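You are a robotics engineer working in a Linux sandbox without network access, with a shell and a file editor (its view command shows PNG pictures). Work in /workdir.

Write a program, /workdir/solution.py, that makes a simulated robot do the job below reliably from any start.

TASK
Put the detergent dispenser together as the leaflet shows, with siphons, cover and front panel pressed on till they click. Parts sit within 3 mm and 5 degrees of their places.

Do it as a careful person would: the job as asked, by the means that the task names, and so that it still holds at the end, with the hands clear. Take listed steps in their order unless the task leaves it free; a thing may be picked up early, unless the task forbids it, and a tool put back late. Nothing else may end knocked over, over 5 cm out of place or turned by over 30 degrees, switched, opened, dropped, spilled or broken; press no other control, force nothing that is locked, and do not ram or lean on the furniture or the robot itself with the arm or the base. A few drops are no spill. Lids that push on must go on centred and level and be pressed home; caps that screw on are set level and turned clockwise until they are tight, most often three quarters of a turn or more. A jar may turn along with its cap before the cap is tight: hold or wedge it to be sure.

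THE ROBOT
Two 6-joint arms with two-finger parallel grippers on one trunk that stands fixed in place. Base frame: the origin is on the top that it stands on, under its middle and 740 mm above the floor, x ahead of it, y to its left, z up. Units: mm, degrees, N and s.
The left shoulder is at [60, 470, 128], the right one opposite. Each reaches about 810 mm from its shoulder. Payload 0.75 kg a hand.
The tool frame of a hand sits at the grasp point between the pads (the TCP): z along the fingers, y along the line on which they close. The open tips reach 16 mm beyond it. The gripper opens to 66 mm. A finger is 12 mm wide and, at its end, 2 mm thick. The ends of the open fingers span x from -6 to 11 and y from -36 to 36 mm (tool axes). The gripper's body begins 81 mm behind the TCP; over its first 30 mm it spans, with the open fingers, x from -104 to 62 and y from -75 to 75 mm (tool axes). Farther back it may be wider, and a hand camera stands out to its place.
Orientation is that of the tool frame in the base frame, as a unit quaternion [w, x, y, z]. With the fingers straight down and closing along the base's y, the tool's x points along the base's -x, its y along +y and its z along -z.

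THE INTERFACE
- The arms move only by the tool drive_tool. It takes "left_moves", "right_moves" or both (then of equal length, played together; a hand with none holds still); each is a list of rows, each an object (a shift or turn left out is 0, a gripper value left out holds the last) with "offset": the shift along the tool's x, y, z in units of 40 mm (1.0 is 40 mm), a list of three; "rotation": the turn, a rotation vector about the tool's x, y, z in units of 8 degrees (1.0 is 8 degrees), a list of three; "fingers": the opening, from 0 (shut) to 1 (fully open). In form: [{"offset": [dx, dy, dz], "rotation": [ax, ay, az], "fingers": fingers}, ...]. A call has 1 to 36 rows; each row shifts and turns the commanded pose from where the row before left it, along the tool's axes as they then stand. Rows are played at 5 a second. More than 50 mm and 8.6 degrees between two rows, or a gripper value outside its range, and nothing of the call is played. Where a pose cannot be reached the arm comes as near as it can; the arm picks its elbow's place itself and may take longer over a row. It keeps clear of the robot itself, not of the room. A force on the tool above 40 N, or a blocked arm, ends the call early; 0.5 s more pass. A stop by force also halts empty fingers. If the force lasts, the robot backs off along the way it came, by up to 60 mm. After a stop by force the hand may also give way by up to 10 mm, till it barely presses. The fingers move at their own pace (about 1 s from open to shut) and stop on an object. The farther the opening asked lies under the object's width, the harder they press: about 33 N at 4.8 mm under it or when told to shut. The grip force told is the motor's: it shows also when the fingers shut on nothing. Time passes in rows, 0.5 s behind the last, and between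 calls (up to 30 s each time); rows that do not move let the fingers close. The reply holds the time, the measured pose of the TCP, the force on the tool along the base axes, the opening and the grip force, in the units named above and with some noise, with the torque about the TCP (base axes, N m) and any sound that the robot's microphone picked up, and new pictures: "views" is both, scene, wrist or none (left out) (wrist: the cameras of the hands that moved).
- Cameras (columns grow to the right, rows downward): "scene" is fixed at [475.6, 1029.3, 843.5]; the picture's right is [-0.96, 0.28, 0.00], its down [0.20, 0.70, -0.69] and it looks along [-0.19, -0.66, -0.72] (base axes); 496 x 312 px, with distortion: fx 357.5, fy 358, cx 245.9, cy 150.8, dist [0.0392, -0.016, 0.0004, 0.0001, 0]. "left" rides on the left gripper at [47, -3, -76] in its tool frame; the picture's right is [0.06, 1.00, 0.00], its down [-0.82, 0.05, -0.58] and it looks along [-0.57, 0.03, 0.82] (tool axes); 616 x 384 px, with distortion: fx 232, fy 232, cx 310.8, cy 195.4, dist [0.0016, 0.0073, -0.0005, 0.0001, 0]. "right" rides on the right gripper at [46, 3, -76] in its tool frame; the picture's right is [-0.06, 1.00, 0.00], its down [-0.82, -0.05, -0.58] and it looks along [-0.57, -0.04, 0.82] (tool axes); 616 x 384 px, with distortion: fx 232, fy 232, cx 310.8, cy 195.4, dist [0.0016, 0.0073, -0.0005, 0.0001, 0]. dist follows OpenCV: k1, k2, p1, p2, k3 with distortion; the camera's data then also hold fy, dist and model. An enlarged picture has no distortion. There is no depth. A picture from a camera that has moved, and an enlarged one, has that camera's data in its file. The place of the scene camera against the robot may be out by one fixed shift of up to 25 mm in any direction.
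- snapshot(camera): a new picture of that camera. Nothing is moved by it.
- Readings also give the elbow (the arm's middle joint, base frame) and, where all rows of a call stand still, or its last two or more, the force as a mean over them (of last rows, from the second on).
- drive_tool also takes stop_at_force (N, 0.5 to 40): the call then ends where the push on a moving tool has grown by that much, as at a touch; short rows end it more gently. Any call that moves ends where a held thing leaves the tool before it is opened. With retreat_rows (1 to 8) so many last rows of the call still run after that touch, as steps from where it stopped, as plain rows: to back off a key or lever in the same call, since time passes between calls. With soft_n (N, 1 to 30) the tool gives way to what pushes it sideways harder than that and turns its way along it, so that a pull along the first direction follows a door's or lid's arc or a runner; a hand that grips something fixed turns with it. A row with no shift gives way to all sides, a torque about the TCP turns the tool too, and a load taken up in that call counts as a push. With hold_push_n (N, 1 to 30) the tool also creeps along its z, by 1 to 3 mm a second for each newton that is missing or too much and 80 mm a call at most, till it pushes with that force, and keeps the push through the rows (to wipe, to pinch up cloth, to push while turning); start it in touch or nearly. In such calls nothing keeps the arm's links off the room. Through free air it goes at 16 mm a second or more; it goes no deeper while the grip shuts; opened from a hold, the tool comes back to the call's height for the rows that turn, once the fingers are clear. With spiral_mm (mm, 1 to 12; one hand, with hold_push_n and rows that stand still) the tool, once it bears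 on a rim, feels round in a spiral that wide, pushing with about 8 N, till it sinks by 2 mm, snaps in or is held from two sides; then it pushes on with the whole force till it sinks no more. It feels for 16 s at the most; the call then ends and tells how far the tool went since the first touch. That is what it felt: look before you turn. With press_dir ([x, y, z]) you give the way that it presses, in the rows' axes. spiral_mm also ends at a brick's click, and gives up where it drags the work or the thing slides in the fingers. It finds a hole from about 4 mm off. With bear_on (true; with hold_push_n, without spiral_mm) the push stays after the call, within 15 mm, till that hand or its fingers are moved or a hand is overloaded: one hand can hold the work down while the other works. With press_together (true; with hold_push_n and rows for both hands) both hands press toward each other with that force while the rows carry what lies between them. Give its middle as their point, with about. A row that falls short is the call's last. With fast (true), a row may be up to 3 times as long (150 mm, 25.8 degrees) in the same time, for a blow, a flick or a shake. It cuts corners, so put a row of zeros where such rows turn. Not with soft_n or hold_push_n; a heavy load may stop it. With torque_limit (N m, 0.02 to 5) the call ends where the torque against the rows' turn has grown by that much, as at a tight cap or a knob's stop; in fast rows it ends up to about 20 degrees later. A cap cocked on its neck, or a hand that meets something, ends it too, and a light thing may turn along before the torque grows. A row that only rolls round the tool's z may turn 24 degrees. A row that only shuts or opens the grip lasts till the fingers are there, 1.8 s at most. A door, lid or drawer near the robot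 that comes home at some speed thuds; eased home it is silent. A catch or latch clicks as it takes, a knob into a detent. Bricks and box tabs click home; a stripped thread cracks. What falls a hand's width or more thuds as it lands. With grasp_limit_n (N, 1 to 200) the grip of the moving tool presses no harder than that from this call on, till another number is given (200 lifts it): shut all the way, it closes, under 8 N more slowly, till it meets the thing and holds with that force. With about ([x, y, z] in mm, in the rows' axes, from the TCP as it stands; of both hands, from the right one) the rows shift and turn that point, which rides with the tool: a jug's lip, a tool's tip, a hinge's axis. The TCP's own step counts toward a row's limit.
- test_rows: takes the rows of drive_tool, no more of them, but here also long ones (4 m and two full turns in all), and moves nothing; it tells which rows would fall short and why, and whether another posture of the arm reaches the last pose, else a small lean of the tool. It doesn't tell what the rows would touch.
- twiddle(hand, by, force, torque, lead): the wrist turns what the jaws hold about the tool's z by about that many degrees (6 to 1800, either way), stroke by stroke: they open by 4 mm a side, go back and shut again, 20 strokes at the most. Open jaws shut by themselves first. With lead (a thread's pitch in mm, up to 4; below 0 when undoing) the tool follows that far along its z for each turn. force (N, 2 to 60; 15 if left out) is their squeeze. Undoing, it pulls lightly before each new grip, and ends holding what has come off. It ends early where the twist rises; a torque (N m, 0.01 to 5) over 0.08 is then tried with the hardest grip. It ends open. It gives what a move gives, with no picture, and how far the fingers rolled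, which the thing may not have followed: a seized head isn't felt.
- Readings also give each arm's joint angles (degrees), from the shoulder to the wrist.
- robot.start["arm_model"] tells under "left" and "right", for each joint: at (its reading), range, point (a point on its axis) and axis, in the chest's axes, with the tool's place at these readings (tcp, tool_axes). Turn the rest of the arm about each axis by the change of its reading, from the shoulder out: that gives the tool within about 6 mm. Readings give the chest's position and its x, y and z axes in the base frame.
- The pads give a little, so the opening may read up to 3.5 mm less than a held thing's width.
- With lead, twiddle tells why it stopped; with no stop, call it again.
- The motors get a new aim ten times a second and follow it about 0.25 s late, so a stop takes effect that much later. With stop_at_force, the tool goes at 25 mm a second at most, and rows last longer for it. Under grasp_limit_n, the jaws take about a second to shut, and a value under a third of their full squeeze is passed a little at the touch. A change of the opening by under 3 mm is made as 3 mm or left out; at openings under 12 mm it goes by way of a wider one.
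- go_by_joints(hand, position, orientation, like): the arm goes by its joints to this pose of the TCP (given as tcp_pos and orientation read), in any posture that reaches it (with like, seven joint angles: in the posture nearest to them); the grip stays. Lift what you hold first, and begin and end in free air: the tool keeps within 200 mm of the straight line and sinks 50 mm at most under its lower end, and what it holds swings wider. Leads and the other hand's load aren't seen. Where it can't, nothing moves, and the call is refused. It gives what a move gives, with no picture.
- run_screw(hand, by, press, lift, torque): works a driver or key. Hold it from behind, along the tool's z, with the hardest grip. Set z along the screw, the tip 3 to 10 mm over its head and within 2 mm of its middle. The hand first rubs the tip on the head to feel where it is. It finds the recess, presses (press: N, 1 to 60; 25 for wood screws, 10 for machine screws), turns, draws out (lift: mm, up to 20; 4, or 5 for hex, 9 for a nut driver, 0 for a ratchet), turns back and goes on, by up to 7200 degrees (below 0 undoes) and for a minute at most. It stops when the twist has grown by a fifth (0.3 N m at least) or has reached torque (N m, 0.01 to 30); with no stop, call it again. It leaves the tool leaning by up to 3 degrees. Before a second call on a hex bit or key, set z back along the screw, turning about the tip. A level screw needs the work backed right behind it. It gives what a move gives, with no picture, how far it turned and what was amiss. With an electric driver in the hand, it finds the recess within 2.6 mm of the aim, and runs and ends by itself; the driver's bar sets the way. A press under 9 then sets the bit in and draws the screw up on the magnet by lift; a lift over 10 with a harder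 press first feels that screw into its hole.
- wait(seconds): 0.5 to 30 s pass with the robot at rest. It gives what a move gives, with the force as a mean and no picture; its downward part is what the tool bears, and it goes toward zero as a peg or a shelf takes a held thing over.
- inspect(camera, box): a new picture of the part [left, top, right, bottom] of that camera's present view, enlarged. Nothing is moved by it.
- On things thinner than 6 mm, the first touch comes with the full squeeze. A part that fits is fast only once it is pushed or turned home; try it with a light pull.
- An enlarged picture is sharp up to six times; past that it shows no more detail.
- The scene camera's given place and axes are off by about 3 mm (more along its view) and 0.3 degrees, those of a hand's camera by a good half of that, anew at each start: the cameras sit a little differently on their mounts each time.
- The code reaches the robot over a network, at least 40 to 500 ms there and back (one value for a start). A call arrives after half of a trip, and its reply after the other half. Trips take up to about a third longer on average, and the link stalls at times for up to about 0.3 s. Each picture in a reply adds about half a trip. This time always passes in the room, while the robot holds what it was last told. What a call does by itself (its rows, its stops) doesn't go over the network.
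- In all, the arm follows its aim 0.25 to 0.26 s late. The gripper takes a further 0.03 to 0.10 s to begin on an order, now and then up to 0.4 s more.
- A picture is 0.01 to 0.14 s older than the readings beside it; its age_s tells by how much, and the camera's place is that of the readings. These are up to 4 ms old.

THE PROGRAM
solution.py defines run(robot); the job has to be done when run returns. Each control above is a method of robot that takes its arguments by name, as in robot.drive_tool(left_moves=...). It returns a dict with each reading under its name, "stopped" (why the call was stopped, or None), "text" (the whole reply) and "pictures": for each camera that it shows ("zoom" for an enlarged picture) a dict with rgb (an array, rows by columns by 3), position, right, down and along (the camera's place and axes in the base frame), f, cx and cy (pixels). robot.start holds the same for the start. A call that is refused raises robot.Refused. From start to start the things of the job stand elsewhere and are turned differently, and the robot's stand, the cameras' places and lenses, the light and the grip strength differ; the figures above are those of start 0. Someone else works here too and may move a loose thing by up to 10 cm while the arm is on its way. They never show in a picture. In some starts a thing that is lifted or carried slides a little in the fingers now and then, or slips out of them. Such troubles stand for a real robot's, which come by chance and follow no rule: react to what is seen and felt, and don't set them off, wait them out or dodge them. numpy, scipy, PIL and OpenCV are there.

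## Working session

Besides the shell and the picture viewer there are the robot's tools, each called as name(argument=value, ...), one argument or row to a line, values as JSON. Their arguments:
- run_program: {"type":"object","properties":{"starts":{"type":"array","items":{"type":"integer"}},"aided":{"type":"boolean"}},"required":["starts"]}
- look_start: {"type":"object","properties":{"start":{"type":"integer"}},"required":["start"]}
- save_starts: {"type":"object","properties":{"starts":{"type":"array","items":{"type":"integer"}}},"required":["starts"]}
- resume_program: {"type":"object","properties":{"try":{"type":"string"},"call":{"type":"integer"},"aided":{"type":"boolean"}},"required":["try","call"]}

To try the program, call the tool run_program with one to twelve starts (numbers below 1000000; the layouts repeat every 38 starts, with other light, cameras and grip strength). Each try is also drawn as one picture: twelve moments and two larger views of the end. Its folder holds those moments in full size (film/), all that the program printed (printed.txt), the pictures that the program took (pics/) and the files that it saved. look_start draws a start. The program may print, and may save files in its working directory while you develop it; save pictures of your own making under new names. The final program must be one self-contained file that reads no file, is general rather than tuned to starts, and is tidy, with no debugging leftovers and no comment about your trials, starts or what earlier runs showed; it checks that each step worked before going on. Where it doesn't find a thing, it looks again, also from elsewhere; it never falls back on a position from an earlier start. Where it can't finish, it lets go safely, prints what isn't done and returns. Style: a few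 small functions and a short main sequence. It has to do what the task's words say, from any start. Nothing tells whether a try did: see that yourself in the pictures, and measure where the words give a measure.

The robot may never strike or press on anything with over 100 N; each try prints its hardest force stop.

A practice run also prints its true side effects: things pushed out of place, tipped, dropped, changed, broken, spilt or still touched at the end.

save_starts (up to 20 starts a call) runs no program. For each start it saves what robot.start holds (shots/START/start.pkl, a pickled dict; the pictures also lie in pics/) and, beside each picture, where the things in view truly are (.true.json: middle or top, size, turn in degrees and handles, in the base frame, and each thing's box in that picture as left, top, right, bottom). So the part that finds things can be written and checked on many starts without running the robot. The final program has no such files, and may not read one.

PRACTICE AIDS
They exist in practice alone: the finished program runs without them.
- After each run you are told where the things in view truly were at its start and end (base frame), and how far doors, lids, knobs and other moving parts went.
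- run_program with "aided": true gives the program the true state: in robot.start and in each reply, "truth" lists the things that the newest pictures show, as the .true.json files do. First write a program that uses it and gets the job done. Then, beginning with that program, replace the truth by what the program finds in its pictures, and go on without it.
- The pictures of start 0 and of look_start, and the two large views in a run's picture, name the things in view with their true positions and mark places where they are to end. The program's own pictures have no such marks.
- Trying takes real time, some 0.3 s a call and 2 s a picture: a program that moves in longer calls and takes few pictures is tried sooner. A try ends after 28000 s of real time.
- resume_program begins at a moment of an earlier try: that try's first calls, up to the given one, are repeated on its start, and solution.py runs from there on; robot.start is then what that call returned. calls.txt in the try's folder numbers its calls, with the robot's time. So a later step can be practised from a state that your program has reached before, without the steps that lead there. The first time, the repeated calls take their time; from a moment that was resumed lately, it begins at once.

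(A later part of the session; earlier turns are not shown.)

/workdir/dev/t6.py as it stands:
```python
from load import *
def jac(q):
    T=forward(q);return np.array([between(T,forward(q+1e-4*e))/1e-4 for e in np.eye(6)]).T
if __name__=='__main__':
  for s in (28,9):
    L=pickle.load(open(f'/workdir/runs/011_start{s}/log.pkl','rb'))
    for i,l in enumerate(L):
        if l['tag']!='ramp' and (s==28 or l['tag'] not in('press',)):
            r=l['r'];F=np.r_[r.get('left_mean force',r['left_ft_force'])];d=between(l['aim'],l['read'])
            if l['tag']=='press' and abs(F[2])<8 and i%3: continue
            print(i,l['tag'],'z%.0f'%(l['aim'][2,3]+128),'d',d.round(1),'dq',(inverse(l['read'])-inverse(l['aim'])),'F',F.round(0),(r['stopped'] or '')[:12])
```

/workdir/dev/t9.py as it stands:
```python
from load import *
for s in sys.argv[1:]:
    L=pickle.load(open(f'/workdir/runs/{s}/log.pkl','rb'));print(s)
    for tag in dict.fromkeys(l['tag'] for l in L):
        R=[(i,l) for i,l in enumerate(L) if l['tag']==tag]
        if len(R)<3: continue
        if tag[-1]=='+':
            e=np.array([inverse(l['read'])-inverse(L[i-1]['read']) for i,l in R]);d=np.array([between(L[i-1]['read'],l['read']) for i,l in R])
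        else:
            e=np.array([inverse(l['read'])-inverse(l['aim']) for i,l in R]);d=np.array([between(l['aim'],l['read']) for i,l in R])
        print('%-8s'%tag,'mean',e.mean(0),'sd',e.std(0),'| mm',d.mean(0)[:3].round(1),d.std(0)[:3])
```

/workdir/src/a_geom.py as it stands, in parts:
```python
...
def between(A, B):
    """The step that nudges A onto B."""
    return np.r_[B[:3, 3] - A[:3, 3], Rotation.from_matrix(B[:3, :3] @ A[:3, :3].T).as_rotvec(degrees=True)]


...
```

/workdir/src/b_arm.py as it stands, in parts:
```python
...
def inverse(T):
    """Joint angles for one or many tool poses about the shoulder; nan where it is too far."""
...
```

run_program(
  starts=[28,33],
  aided=true,
)

```text
start 28: the program ran to its end; ended at 283 s after 137 calls; force stops 0; side effects: none; picture: runs/013_start28/film.png
truly, at the start (base frame, mm): long divider middle [516.0, 382.0, 35.0], turned -45.0 degrees; liquid baffle middle [467.0, 332.0, 38.0], turned -45.0 degrees; softener insert middle [283.0, 42.0, 31.0], turned -135.0 degrees; bleach insert middle [219.0, 106.0, 31.0], turned -135.0 degrees; softener siphon middle [173.0, 194.0, 29.0], turned -135.0 degrees; bleach siphon middle [131.0, 152.0, 29.0], turned -135.0 degrees; insert cover middle [148.0, 14.0, 24.0], turned -135.0 degrees; front panel middle [568.0, 434.0, 47.0], turned 135.0 degrees; detergent dispenser middle [356.0, 224.0, 37.0], turned -135.0 degrees; grey work board middle [343.0, 237.0, 12.0], turned -135.0 degrees; dispenser leaflet middle [530.0, 38.0, 133.0], turned -134.0 degrees
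truly, at the end (base frame, mm): long divider middle [516.0, 382.0, 35.0], turned -45.0 degrees; liquid baffle middle [467.0, 332.0, 38.0], turned -45.0 degrees; softener insert middle [283.0, 42.0, 31.0], turned -135.0 degrees; bleach insert middle [219.0, 106.0, 31.0], turned -135.0 degrees; softener siphon middle [173.0, 194.0, 29.0], turned -135.0 degrees; bleach siphon middle [131.0, 152.0, 29.0], turned -135.0 degrees; insert cover middle [148.0, 14.0, 24.0], turned -135.0 degrees; front panel middle [568.0, 434.0, 47.0], turned 135.0 degrees; detergent dispenser middle [356.0, 224.0, 37.0], turned -135.0 degrees; grey work board middle [343.0, 237.0, 12.0], turned -135.0 degrees; dispenser leaflet middle [530.0, 38.0, 133.0], turned -134.0 degrees

start 33: the program ran to its end; ended at 267 s after 137 calls; force stops 0; side effects: none; picture: runs/013_start33/film.png
truly, at the start (base frame, mm): long divider middle [516.0, 382.0, 35.0], turned -45.0 degrees; liquid baffle middle [467.0, 332.0, 38.0], turned -45.0 degrees; softener insert middle [279.0, 60.0, 31.0], turned 60.0 degrees; bleach insert middle [228.0, 133.0, 31.0], turned -37.0 degrees; softener siphon middle [192.0, 190.0, 19.0], turned -94.0 degrees; bleach siphon middle [131.0, 125.0, 19.0], turned -162.0 degrees; insert cover middle [148.0, 14.0, 24.0], turned -135.0 degrees; front panel middle [616.0, 458.0, 25.0], turned 155.0 degrees; detergent dispenser middle [356.0, 224.0, 37.0], turned -135.0 degrees; grey work board middle [343.0, 237.0, 12.0], turned -135.0 degrees
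truly, at the end (base frame, mm): long divider middle [516.0, 382.0, 35.0], turned -45.0 degrees; liquid baffle middle [467.0, 332.0, 38.0], turned -45.0 degrees; softener insert middle [279.0, 60.0, 31.0], turned 60.0 degrees; bleach insert middle [228.0, 133.0, 31.0], turned -37.0 degrees; softener siphon middle [192.0, 190.0, 19.0], turned -94.0 degrees; bleach siphon middle [131.0, 125.0, 19.0], turned -162.0 degrees; insert cover middle [148.0, 14.0, 24.0], turned -135.0 degrees; front panel middle [616.0, 458.0, 25.0], turned 155.0 degrees; detergent dispenser middle [356.0, 224.0, 37.0], turned -135.0 degrees; grey work board middle [343.0, 237.0, 12.0], turned -135.0 degrees; dispenser leaflet middle [550.0, 66.0, 133.0], turned -135.0 degrees
```

```bash
cd /workdir/dev; python3 t9.py 013_start28 013_start33
```

```text
013_start28
wait     mean [ 0.21 -0.03 -0.37  0.09 -0.04 -0.45] sd [0.03 0.04 0.06 0.08 0.03 0.08] | mm [2.5 0.1 2.1] [0.33 0.1  0.51]
fast     mean [-0.48  1.25 -0.85 -0.03  0.14 -0.53] sd [0.15 0.17 0.24 0.14 0.12 0.23] | mm [ 0.7 -5.1 -4.2] [0.57 0.99 0.54]
fast+    mean [ 0.06 -0.13  0.18  0.01  0.05  0.06] sd [0.07 0.07 0.1  0.06 0.09 0.08] | mm [-0.5  1.  -0. ] [0.27 0.39 0.17]
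mid      mean [-0.23  1.   -0.49 -0.19 -0.07 -0.37] sd [0.09 0.19 0.18 0.12 0.09 0.16] | mm [ 0.7 -3.6 -4.4] [0.43 0.77 0.77]
mid+     mean [ 0.01 -0.05  0.09  0.09 -0.01 -0.01] sd [0.04 0.04 0.07 0.13 0.06 0.06] | mm [-0.1  0.6 -0.1] [0.23 0.24 0.12]
slow     mean [-0.16  1.07 -0.51 -0.17  0.07 -0.24] sd [0.09 0.19 0.18 0.16 0.22 0.16] | mm [ 0.8 -2.9 -4.8] [0.49 0.6  0.74]
slow+    mean [ 0.03 -0.05  0.06 -0.    0.06  0.01] sd [0.03 0.09 0.12 0.02 0.13 0.04] | mm [-0.3  0.5  0.1] [0.39 0.19 0.14]
centre   mean [ 0.17  0.74 -0.28 -0.06  0.26  0.06] sd [0.13 0.19 0.26 0.17 0.17 0.18] | mm [ 1.2  0.3 -3.7] [0.65 0.91 0.46]
centre+  mean [ 0.01 -0.04  0.03  0.01 -0.02  0.  ] sd [0.01 0.03 0.03 0.01 0.04 0.01] | mm [-0.   0.1  0.1] [0.05 0.04 0.07]
dither   mean [ 0.26  0.43 -0.01 -0.01 -0.06  0.27] sd [0.18 0.21 0.2  0.07 0.17 0.2 ] | mm [ 1.5  1.  -2.9] [1.23 0.88 1.33]
dither+  mean [-0.02 -0.   -0.03  0.02  0.04 -0.02] sd [0.03 0.02 0.02 0.03 0.08 0.04] | mm [-0.  -0.   0.2] [0.2  0.1  0.07]
shake    mean [ 0.21  0.32 -0.04 -0.04  0.02  0.18] sd [0.12 0.23 0.28 0.07 0.19 0.15] | mm [ 1.   0.8 -2. ] [1.14 1.01 1.08]
shake+   mean [ 0.01  0.   -0.02  0.    0.02  0.01] sd [0.   0.02 0.05 0.   0.03 0.  ] | mm [ 0.1 -0.   0.1] [0.1  0.06 0.15]
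desc0    mean [-0.1   0.06 -0.45 -0.08  0.04 -0.01] sd [0.19 0.18 0.18 0.11 0.16 0.24] | mm [ 0.9 -2.   1.9] [0.57 1.12 0.75]
desc5    mean [-0.05 -0.06 -0.4  -0.07 -0.01  0.03] sd [0.15 0.16 0.16 0.09 0.15 0.16] | mm [ 1.  -1.7  2.4] [0.71 0.83 0.74]
desc10   mean [-0.05 -0.12 -0.5  -0.08  0.05  0.02] sd [0.14 0.14 0.21 0.1  0.16 0.16] | mm [ 1.2 -1.9  3.4] [0.78 0.83 0.39]
desc15   mean [-0.05 -0.11 -0.52 -0.07  0.11  0.02] sd [0.13 0.14 0.22 0.11 0.16 0.16] | mm [ 1.2 -1.8  3.4] [0.86 0.71 0.43]
desc20   mean [-0.03 -0.1  -0.55 -0.08  0.07  0.04] sd [0.11 0.08 0.12 0.1  0.09 0.13] | mm [ 1.6 -2.   3.5] [0.7  0.51 0.49]
013_start33
wait     mean [-0.09  0.06 -0.24  0.38  0.16 -0.56] sd [0.01 0.03 0.12 0.01 0.09 0.06] | mm [0.9 0.1 0.8] [0.28 0.1  0.53]
fast     mean [-0.33  1.22 -0.69  0.12  0.15 -0.45] sd [0.13 0.13 0.22 0.12 0.21 0.16] | mm [ 1.1 -3.5 -4.8] [0.64 0.7  0.35]
fast+    mean [ 0.04 -0.05  0.08  0.01  0.02  0.01] sd [0.03 0.05 0.04 0.04 0.07 0.03] | mm [-0.2  0.5 -0.1] [0.1  0.21 0.22]
mid      mean [-0.32  1.18 -0.53  0.1   0.13 -0.52] sd [0.09 0.14 0.22 0.14 0.19 0.16] | mm [ 0.6 -3.  -5.4] [0.54 0.36 0.35]
mid+     mean [ 0.03 -0.08  0.09  0.01 -0.03  0.05] sd [0.01 0.04 0.06 0.02 0.07 0.04] | mm [-0.1  0.4  0.1] [0.17 0.09 0.13]
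slow     mean [-0.18  1.1  -0.48  0.01  0.05 -0.28] sd [0.09 0.11 0.19 0.13 0.17 0.16] | mm [ 1.1 -2.5 -5.1] [0.57 0.38 0.47]
slow+    mean [ 0.05 -0.04  0.06  0.01  0.03  0.03] sd [0.04 0.08 0.13 0.04 0.12 0.06] | mm [-0.1  0.5 -0. ] [0.17 0.29 0.2 ]
centre   mean [ 0.12  0.97 -0.37  0.08  0.39 -0.05] sd [0.07 0.14 0.15 0.1  0.16 0.13] | mm [ 1.2  0.4 -4.8] [0.71 0.35 0.49]
centre+  mean [ 0.01 -0.01 -0.01 -0.01 -0.01  0.02] sd [0.02 0.01 0.01 0.03 0.07 0.02] | mm [ 0.1 -0.   0.1] [0.2  0.15 0.11]
dither   mean [ 0.22  0.54 -0.19  0.15  0.13  0.2 ] sd [0.12 0.14 0.16 0.09 0.15 0.15] | mm [ 1.8  1.1 -2.7] [0.67 0.82 0.85]
dither+  mean [ 0.01  0.02 -0.03  0.02  0.04  0.02] sd [0.03 0.03 0.05 0.05 0.06 0.08] | mm [0.1 0.1 0. ] [0.12 0.07 0.05]
shake    mean [ 0.18  0.55 -0.1   0.16  0.03  0.14] sd [0.09 0.15 0.14 0.1  0.18 0.14] | mm [ 1.6  1.  -3.2] [0.88 0.56 0.82]
shake+   mean [ 0.01  0.01 -0.01 -0.01  0.05  0.02] sd [0.03 0.02 0.04 0.05 0.12 0.04] | mm [-0.1  0.1  0. ] [0.24 0.21 0.07]
desc0    mean [-0.09  0.21 -0.45  0.07  0.1  -0.15] sd [0.1  0.17 0.14 0.11 0.14 0.23] | mm [ 1.1 -1.5  0.9] [0.46 0.39 0.87]
desc5    mean [-0.09  0.03 -0.43  0.1   0.06 -0.14] sd [0.12 0.11 0.07 0.12 0.1  0.21] | mm [ 1.2 -1.4  2. ] [0.43 0.42 0.81]
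desc10   mean [-0.1   0.01 -0.54  0.13  0.11 -0.16] sd [0.09 0.1  0.11 0.1  0.11 0.19] | mm [ 1.5 -1.6  2.6] [0.4  0.38 0.32]
desc15   mean [-0.08  0.08 -0.58  0.11  0.13 -0.14] sd [0.11 0.09 0.13 0.12 0.09 0.2 ] | mm [ 1.7 -1.7  2.4] [0.41 0.57 0.54]
desc20   mean [-0.09  0.08 -0.5   0.11  0.1  -0.13] sd [0.11 0.05 0.09 0.11 0.12 0.21] | mm [ 1.5 -1.6  2. ] [0.47 0.22 0.36]
```

```bash
cd /workdir/dev; cat > t10.py <<'E'
from load import *
from t6 import jac
for s in sys.argv[1:]:
    L=pickle.load(open(f'/workdir/runs/{s}/log.pkl','rb'));print(s)
    E=[];D=[];TA=[]
    for tag in ('fast','mid','slow'):
        R=[l for l in L if l['tag']==tag]
        e=np.array([inverse(l['read'])-inverse(l['aim']) for l in R]);E.append(e-e.mean(0))
        d=np.array([between(l['aim'],l['read']) for l in R]);D.append(d-d.mean(0))
        t=np.array([(jac(inverse(l['read']))*np.array([.0573]*3+[1]*3)[:,None]).T@np.r_[l['r']['left_ft_force'],l['r']['left_torque']] for l in R]);TA.append(t-t.mean(0))
        if tag=='slow': print(np.c_[[inverse(l['aim'])-inverse(R[0]['aim']) for l in R],e])
    E=np.vstack(E);D=np.vstack(D);TA=np.vstack(TA);print(np.corrcoef(E.T).round(1));print('cart sd',D.std(0),'tau sd',TA.std(0),'corr tau,e',[round(np.corrcoef(E[:,j],TA[:,j])[0,1],2) for j in range(6)])
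    for i,l in enumerate(L):
        if l['tag']=='desc0': print(' | '.join(str(between(m['aim'],m['read'])[:2].round(1)) for m in L[i:i+5]))
E
python3 t10.py 013_start28 013_start33
```

```text
013_start28
[[ 0.    0.    0.    0.    0.    0.   -0.15  0.76 -0.31  0.06  0.02 -0.27]
 [-0.55  0.42  0.33 -0.22 -0.58  0.31 -0.2   1.   -0.44 -0.12 -0.16 -0.48]
 [-0.39  0.36  0.46 -0.29 -0.57  0.01 -0.35  1.09 -0.44  0.09 -0.02 -0.45]
 [-0.3   0.08  0.27  0.17 -0.52  0.19 -0.1   0.83 -0.45 -0.22  0.23 -0.34]
 [-0.2   0.22  0.45 -0.04 -0.45 -0.03 -0.17  1.31 -0.66 -0.31  0.08 -0.01]
 [-0.14  0.19  0.28 -0.3  -0.59  0.53  0.01  1.03 -0.4  -0.38 -0.04 -0.1 ]
 [-0.54  0.34  0.07 -0.12 -0.33  0.15 -0.25  1.23 -0.61 -0.27  0.35 -0.35]
 [-0.43  0.35  0.63  0.01 -0.12  0.24 -0.12  0.98 -0.24 -0.36 -0.31 -0.05]
 [-0.42  0.28  0.48 -0.1  -0.52  0.23 -0.13  1.11 -0.66 -0.06  0.07 -0.1 ]
 [-0.64  0.47  0.38 -0.36 -0.38  0.46 -0.17  1.38 -0.86 -0.18  0.5  -0.28]]
[[ 1.  -0.2  0.4 -0.7 -0.2  0.8]
 [-0.2  1.  -0.8 -0.2  0.5 -0.1]
 [ 0.4 -0.8  1.  -0.  -0.7  0.2]
 [-0.7 -0.2 -0.   1.   0.  -0.6]
 [-0.2  0.5 -0.7  0.   1.  -0.2]
 [ 0.8 -0.1  0.2 -0.6 -0.2  1. ]]
cart sd [0.5  0.8  0.69 0.12 0.15 0.11] tau sd [0.13 0.24 0.63 0.07 0.35 0.02] corr tau,e [np.float64(0.03), np.float64(0.13), np.float64(-0.03), np.float64(0.33), np.float64(0.44), np.float64(0.21)]
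[ 0.5 -2.1] | [ 1.2 -1.9] | [ 1.7 -1.9] | [ 2.1 -2.2] | [ 2.3 -2.5]
[ 1.  -2.4] | [ 1.4 -2.7] | [ 1.3 -2.5] | [ 0.5 -1.6] | [ 0.6 -2. ]
[ 0.2 -2.8] | [ 0.9 -2.4] | [ 1.6 -3.1] | [ 0.9 -2.1] | [ 1.1 -2.1]
[ 0.3 -2.7] | [ 0.3 -1.7] | [ 0.1 -1.6] | [ 0.8 -2.2] | [ 1.2 -2.3]
[ 0.8 -3.4] | [ 0.2 -2.3] | [ 0.6 -2.6] | [ 1.3 -3.2] | [ 2.  -2.4]
[ 1.1 -0.9] | [ 1.1 -0.9] | [ 1.3 -0.9] | [ 1.2 -1. ] | [ 1.7 -1.5]
[2.  0.4] | [2.5 0.1] | [ 2.7 -0.4] | [ 3.  -0.8] | [ 2.8 -0.8]
[ 1.2 -2.4] | [ 0.6 -1.7] | [ 0.6 -2.2] | [ 0.2 -1.5] | [ 1.  -2.3]
013_start33
[[ 0.    0.    0.    0.    0.    0.   -0.3   1.09 -0.3   0.25 -0.13 -0.57]
 [-0.55  0.42  0.33 -0.22 -0.58  0.31 -0.33  1.06 -0.56  0.13  0.23 -0.31]
 [-0.39  0.36  0.46 -0.29 -0.57  0.01 -0.25  1.16 -0.64  0.01  0.32 -0.54]
 [-0.3   0.08  0.27  0.17 -0.52  0.19 -0.19  1.07 -0.31  0.01 -0.09 -0.22]
 [-0.2   0.22  0.45 -0.04 -0.45 -0.03 -0.19  0.94 -0.31 -0.05  0.07 -0.34]
 [-0.14  0.19  0.28 -0.3  -0.59  0.53 -0.08  0.98 -0.3  -0.01 -0.09 -0.16]
 [-0.54  0.34  0.07 -0.12 -0.33  0.15 -0.09  1.02 -0.33 -0.11 -0.16 -0.07]
 [-0.43  0.35  0.63  0.01 -0.12  0.24 -0.11  1.23 -0.61 -0.18 -0.   -0.35]
 [-0.42  0.28  0.48 -0.1  -0.52  0.23 -0.08  1.08 -0.54 -0.1   0.09 -0.18]
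 [-0.64  0.47  0.38 -0.36 -0.38  0.46 -0.16  1.34 -0.89  0.16  0.32 -0.09]]
[[ 1.   0.1 -0.1 -0.6  0.   0.7]
 [ 0.1  1.  -0.9 -0.   0.8  0. ]
 [-0.1 -0.9  1.   0.1 -0.9 -0.1]
 [-0.6 -0.   0.1  1.   0.1 -0.4]
 [ 0.   0.8 -0.9  0.1  1.  -0.1]
 [ 0.7  0.  -0.1 -0.4 -0.1  1. ]]
cart sd [0.59 0.5  0.4  0.14 0.11 0.13] tau sd [0.19 0.19 0.36 0.1  0.22 0.02] corr tau,e [np.float64(-0.07), np.float64(-0.0), np.float64(0.11), np.float64(0.08), np.float64(-0.01), np.float64(-0.12)]
[ 0.7 -1.8] | [ 0.8 -2. ] | [ 1. -2.] | [ 1.5 -2.5] | [ 0.8 -1.8]
[ 0.8 -1.8] | [ 0.7 -1.6] | [ 1.  -1.7] | [ 1.4 -2.1] | [ 1.4 -1.6]
[ 0.6 -1.8] | [ 0.7 -1.8] | [ 1.5 -2.3] | [ 1.5 -2.3] | [ 0.8 -1.9]
[ 1.5 -1.8] | [ 1.3 -1.4] | [ 1.3 -1.5] | [ 1.3 -1.1] | [ 1.5 -1.6]
[ 0.8 -0.8] | [ 1.4 -0.8] | [ 1.8 -1.1] | [ 2.1 -0.9] | [ 2.  -1.2]
[ 1.1 -1.6] | [ 1.4 -1.6] | [ 1.3 -1.6] | [ 1.3 -1.6] | [ 1.6 -1.7]
[ 1.8 -0.9] | [ 1.9 -0.7] | [ 2.2 -1.1] | [ 2.1 -1.1] | [ 2.2 -1.4]
[ 1.7 -1.8] | [ 1.6 -1.4] | [ 1.8 -1.8] | [ 2.4 -2. ] | [ 1.6 -1.4]
```

```bash
cd /workdir && wc -l src/*.py dev/*.py && cat src/a_geom.py src/b_arm.py
```

```text
   48 src/a_geom.py
  167 src/b_arm.py
  207 src/c_track.py
  118 src/d_parts.py
  116 src/e_plan.py
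  178 src/f_see.py
    4 dev/build.py
   62 dev/bundle.py
   16 dev/crop.py
   17 dev/e1.py
   71 dev/hooks.py
   22 dev/kin.py
   20 dev/load.py
   69 dev/mdl.py
   10 dev/mg.py
    7 dev/mont.py
    1 dev/over.py
   19 dev/t1.py
   14 dev/t10.py
   15 dev/t2.py
   11 dev/t3.py
   15 dev/t4.py
   14 dev/t5.py
   11 dev/t6.py
   23 dev/t7.py
    7 dev/t8.py
   11 dev/t9.py
   17 dev/tab.py
   23 dev/tab2.py
   65 dev/x0.py
   28 dev/x1.py
 1406 total
import functools
import itertools

import cv2
import numpy as np
from scipy.spatial.transform import Rotation

inv, norm = np.linalg.inv, np.linalg.norm


# ---------------------------------------------------------------- geometry (mm, degrees)

def turn(axis, degrees):
    """A rigid turn about 'x', 'y', 'z' or a vector."""
    axis = np.eye(3)["xyz".index(axis)] if isinstance(axis, str) else unit(axis)
    return pose((0, 0, 0), cv2.Rodrigues(axis * np.radians(degrees))[0])


def pose(position, axes=np.eye(3)):
    T = np.eye(4)
    T[:3, :3], T[:3, 3] = axes, position
    return T


def shift(x, y, z):
    return pose((x, y, z))


def unit(v):
    return np.asarray(v, float) / norm(v, axis=-1, keepdims=True)


def apply(T, points):
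    return np.asarray(points, float) @ T[:3, :3].T + T[:3, 3]


def nudged(T, step):
    """T shifted by step[:3] and turned about its own origin by the rotation vector step[3:]."""
    return pose(T[:3, 3] + step[:3], Rotation.from_rotvec(step[3:], degrees=True).as_matrix() @ T[:3, :3])


def between(A, B):
    """The step that nudges A onto B."""
    return np.r_[B[:3, 3] - A[:3, 3], Rotation.from_matrix(B[:3, :3] @ A[:3, :3].T).as_rotvec(degrees=True)]


def heading(v):
    return np.degrees(np.arctan2(v[1], v[0]))


# ---------------------------------------------------------------- the arms

UPPER_ARM, FOREARM, WRIST, BEND = 305.9, 300.0, 199.8, 11.31
SHOULDERS = {"left": np.array([60.0, 470, 128]), "right": np.array([60.0, -470, 128])}
LOWEST, HIGHEST = np.array([-172, -101, 16, -150, 8, -173]), np.array([172, 67, 174, 150, 124, 173])
PLAY = np.array([0.3, 0.45, 0.35, 0.1, 0.12, 0.28])  # half of each joint's friction band
FINEST = np.array([0.03, 0.03, 0.03, 0.08, 0.06, 0.12])  # joint errors that are not worth a move
DOWN = np.diag([-1.0, 1, -1, 1])
FULLY_OPEN = 66.0


class Trouble(Exception):
    """A step cannot be done as planned."""


def forward(q):
    """The tool's pose about the shoulder at these joint angles."""
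    waist = turn("z", q[0])
    upper, fore = waist @ turn("y", q[1] + BEND), waist @ turn("y", q[1] + q[2])
    tool = fore @ turn("z", q[3]) @ turn("y", q[4]) @ turn("z", q[5])
    return pose(UPPER_ARM * upper[:3, 2] + FOREARM * fore[:3, 2] + WRIST * tool[:3, 2], tool[:3, :3])


def inverse(T):
    """Joint angles for one or many tool poses about the shoulder; nan where it is too far."""
    x, y, z = np.moveaxis(T[..., :3, 3] - WRIST * T[..., :3, 2], -1, 0)
    far, waist, lean = np.sqrt(x * x + y * y + z * z), np.arctan2(y, x), np.arctan2(np.hypot(x, y), z)
    with np.errstate(invalid="ignore"):
        upper = lean - np.arccos((UPPER_ARM ** 2 + far ** 2 - FOREARM ** 2) / (2 * UPPER_ARM * far))
        fore = lean + np.arccos((FOREARM ** 2 + far ** 2 - UPPER_ARM ** 2) / (2 * FOREARM * far))
    c, s, cf, sf = (f(a)[..., None] for a in (waist, fore) for f in (np.cos, np.sin))
    ahead, side, up = c * T[..., 0, :3] + s * T[..., 1, :3], c * T[..., 1, :3] - s * T[..., 0, :3], T[..., 2, :3]
    across, along = cf * ahead - sf * up, sf * ahead + cf * up
    wrist = (np.arctan2(side[..., 2], across[..., 2]), np.arccos(np.clip(along[..., 2], -1, 1)),
             np.arctan2(along[..., 1], -along[..., 0]))
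    return np.degrees(np.stack([waist, upper, fore - upper, *wrist], -1)) + [0, -BEND, BEND, 0, 0, 0]


def camera_pose(picture):
    u, _, v = np.linalg.svd(np.c_[picture["right"], picture["down"], picture["along"]])
    return pose(picture["position"], u @ v)


class Arm:
    """One arm. It learns from pictures where its shoulder stands (base) and how far its joints misread (zero)."""

    def __init__(self, robot, hand):
        self.robot, self.hand, self.lens = robot, hand, robot.start["pictures"][hand]
        self.base, self.zero, self.slack, self.clicks = pose(SHOULDERS[hand]), np.zeros(6), np.zeros(6), 0
        self.doubt = np.diag(np.array([12, 12, 2, 0.2, 0.2, 2, 0.5, 1, 1, 3, 3, 3]) ** 2)
        self.note(robot.start)
        self.mount = inv(self.tool) @ camera_pose(self.lens)

    @property
    def tool(self):
        return self.base @ forward(self.q + self.zero)

    def joints(self, tools):
        return inverse(inv(self.base) @ tools) - self.zero

    def freedom(self, tools):
        """Degrees between these poses and the nearest joint limit; negative where they are out of reach."""
        q = self.joints(tools)
        return np.nan_to_num(np.minimum(q - LOWEST, HIGHEST - q).min(-1), nan=-99)

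    def note(self, reply):
        w, x, y, z = reply[self.hand + "_orientation"]
        self.q = inverse(pose(reply[self.hand + "_tcp_pos"] - SHOULDERS[self.hand], Rotation.from_quat([x, y, z, w]).as_matrix()))
        self.width = reply[self.hand + "_gripper_width"]
        self.force = self.base[:3, :3] @ reply.get(self.hand + "_mean force", reply[self.hand + "_ft_force"])
        self.clicks += "click" in reply["text"]

    def send(self, rows, **options):
        """Plays rows; false if they were stopped."""
        for k in range(0, len(rows), 36):
            reply = self.robot.drive_tool(**{self.hand + "_moves": rows[k:k + 36]}, **options)
            self.note(reply)
            if reply["stopped"]:
                self.slack = np.zeros(6)
                return False
        return True

    def grip(self, opening):
        self.send([{"fingers": float(np.clip(opening / FULLY_OPEN, 0, 1))}] + [{}] * 3)

    def follow(self, path, turn_round=True):
        """Goes through these joint angles, taking up the friction band of each joint that turns round."""
        start, here, aims, slack = self.q, self.q, [forward(self.q + self.slack)], self.slack
        for q in path:
            if not np.all((q > LOWEST - 3) & (q < HIGHEST + 1.5)):
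                raise Trouble("a pose is out of reach")
            q = np.where(np.abs(q - here) > FINEST, q, here)
            slack = np.where((q != here) & turn_round, PLAY * np.sign(q - here), slack)
            n = int(np.abs(q - here) @ [1, 1, 1, 0.8, 0.8, 0.6] / 3.8) + 1
            aims += [forward(here + (q - here) * k / n + slack) for k in range(1, n + 1)]
            here = q
        steps = [between(np.eye(4), inv(a) @ b) for a, b in zip(aims, aims[1:])]
        done = self.send([{"offset": list(s[:3] / 40), "rotation": list(s[3:] / 8)} for s in steps] + [{}] * 3)
        if done:
            self.slack = np.clip(slack + here - self.q, -PLAY, PLAY)
        self.doubt[6:, 6:] += np.eye(6) * 0.3 ** 2 * min(1, norm(self.q - start) / 40)
        return done

    def settle(self, target, within=0.35):
        """Corrects the pose in free air until it is as near to the target as asked."""
        for _ in range(10):
            miss = between(self.tool, target)
            if max(norm(miss[:3]), 1.4 * norm(miss[3:])) < within or not self.follow([self.joints(target)]):
                break

    def glide(self, target, force=6.0, steer=True, step=2.5):
        """Goes straight to the target in short steps, until a click or until something resists with that force.

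        Without steer it lets itself be led sideways. Returns the distance left."""
        start, clicks, strain = self.tool, self.clicks, 0.0
        way = between(start, target)
        length, direction = norm(way[:3]), unit(way[:3] + 1e-9)
        gone, free = 0.0, -self.force @ direction
        for _ in range(int(length / step) + 25):
            if gone > length - 0.3 or self.clicks > clicks:
                break
            ask = min(step if strain < 1.5 else 1.5, length - gone + 0.2)
            on_line = nudged(start, way * min(1, (gone + ask) / length))
            moved = self.follow([self.joints(on_line if steer and strain < 1.5 else shift(*direction * ask) @ self.tool)])
            made = (self.tool - start)[:3, 3] @ direction - gone
            gone, push = gone + made, -self.force @ direction
            strain = max(0.0, strain + ask - made - 0.4 * (made > 0.6 * ask)) * moved
            free = push if strain < 1 and made > 0.6 * ask else free
            if not moved or push > 36 or (push - free > force and strain > 2):
                break
        if strain > 1.5:
            self.follow([self.joints(shift(*direction * (1 - strain)) @ self.tool)], turn_round=False)
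        return length - gone

    def camera(self, change=np.zeros(12)):
        return nudged(self.base, change[:6]) @ forward(self.q + self.zero + change[6:]) @ self.mount

    def sway(self):
        """How the camera moves with each of the twelve learnt numbers."""
        return np.array([between(self.camera(), self.camera(e)) for e in 0.01 * np.eye(12)]).T * 100

    def learn(self, camera, covariance):
        """Takes in that the camera was found at this pose."""
        for _ in range(3):
            H = self.sway()
            expected = H @ self.doubt @ H.T
            gain = self.doubt @ H.T @ inv(expected)
            change = gain @ between(self.camera(), camera)
            self.base, self.zero = nudged(self.base, change[:6]), self.zero + change[6:]
        self.doubt = self.doubt - gain @ (expected - covariance) @ gain.T + np.diag([0.2, 0.2, 0, 0, 0, 0] + [0.03] * 6) ** 2

    def picture(self, points=None, margin=10):
        """A picture of the whole view, or enlarged round these points."""
        size = np.array(self.lens["rgb"].shape[1::-1], float)
        low, high = np.zeros(2), size
        if points is not None:
            p = apply(inv(self.camera()), points)
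            px = self.lens["f"] * p[:, :2] / np.maximum(p[:, 2:], 10) + [self.lens["cx"], self.lens["cy"]]
            low, high = np.clip(px.min(0) - margin, 0, size), np.clip(px.max(0) + margin, 0, size)
        span = size * np.clip(((high - low) / size).max(), 0.17, 1)
        corner = np.clip((low + high - span) / 2, 0, size - span)
        box = [int(v) for v in np.r_[corner, corner + span]]
        picture = self.robot.inspect(camera=self.hand, box=box)["pictures"]["zoom"]
        self.q = inverse(shift(*-SHOULDERS[self.hand]) @ camera_pose(picture) @ inv(self.mount))
        return picture
```

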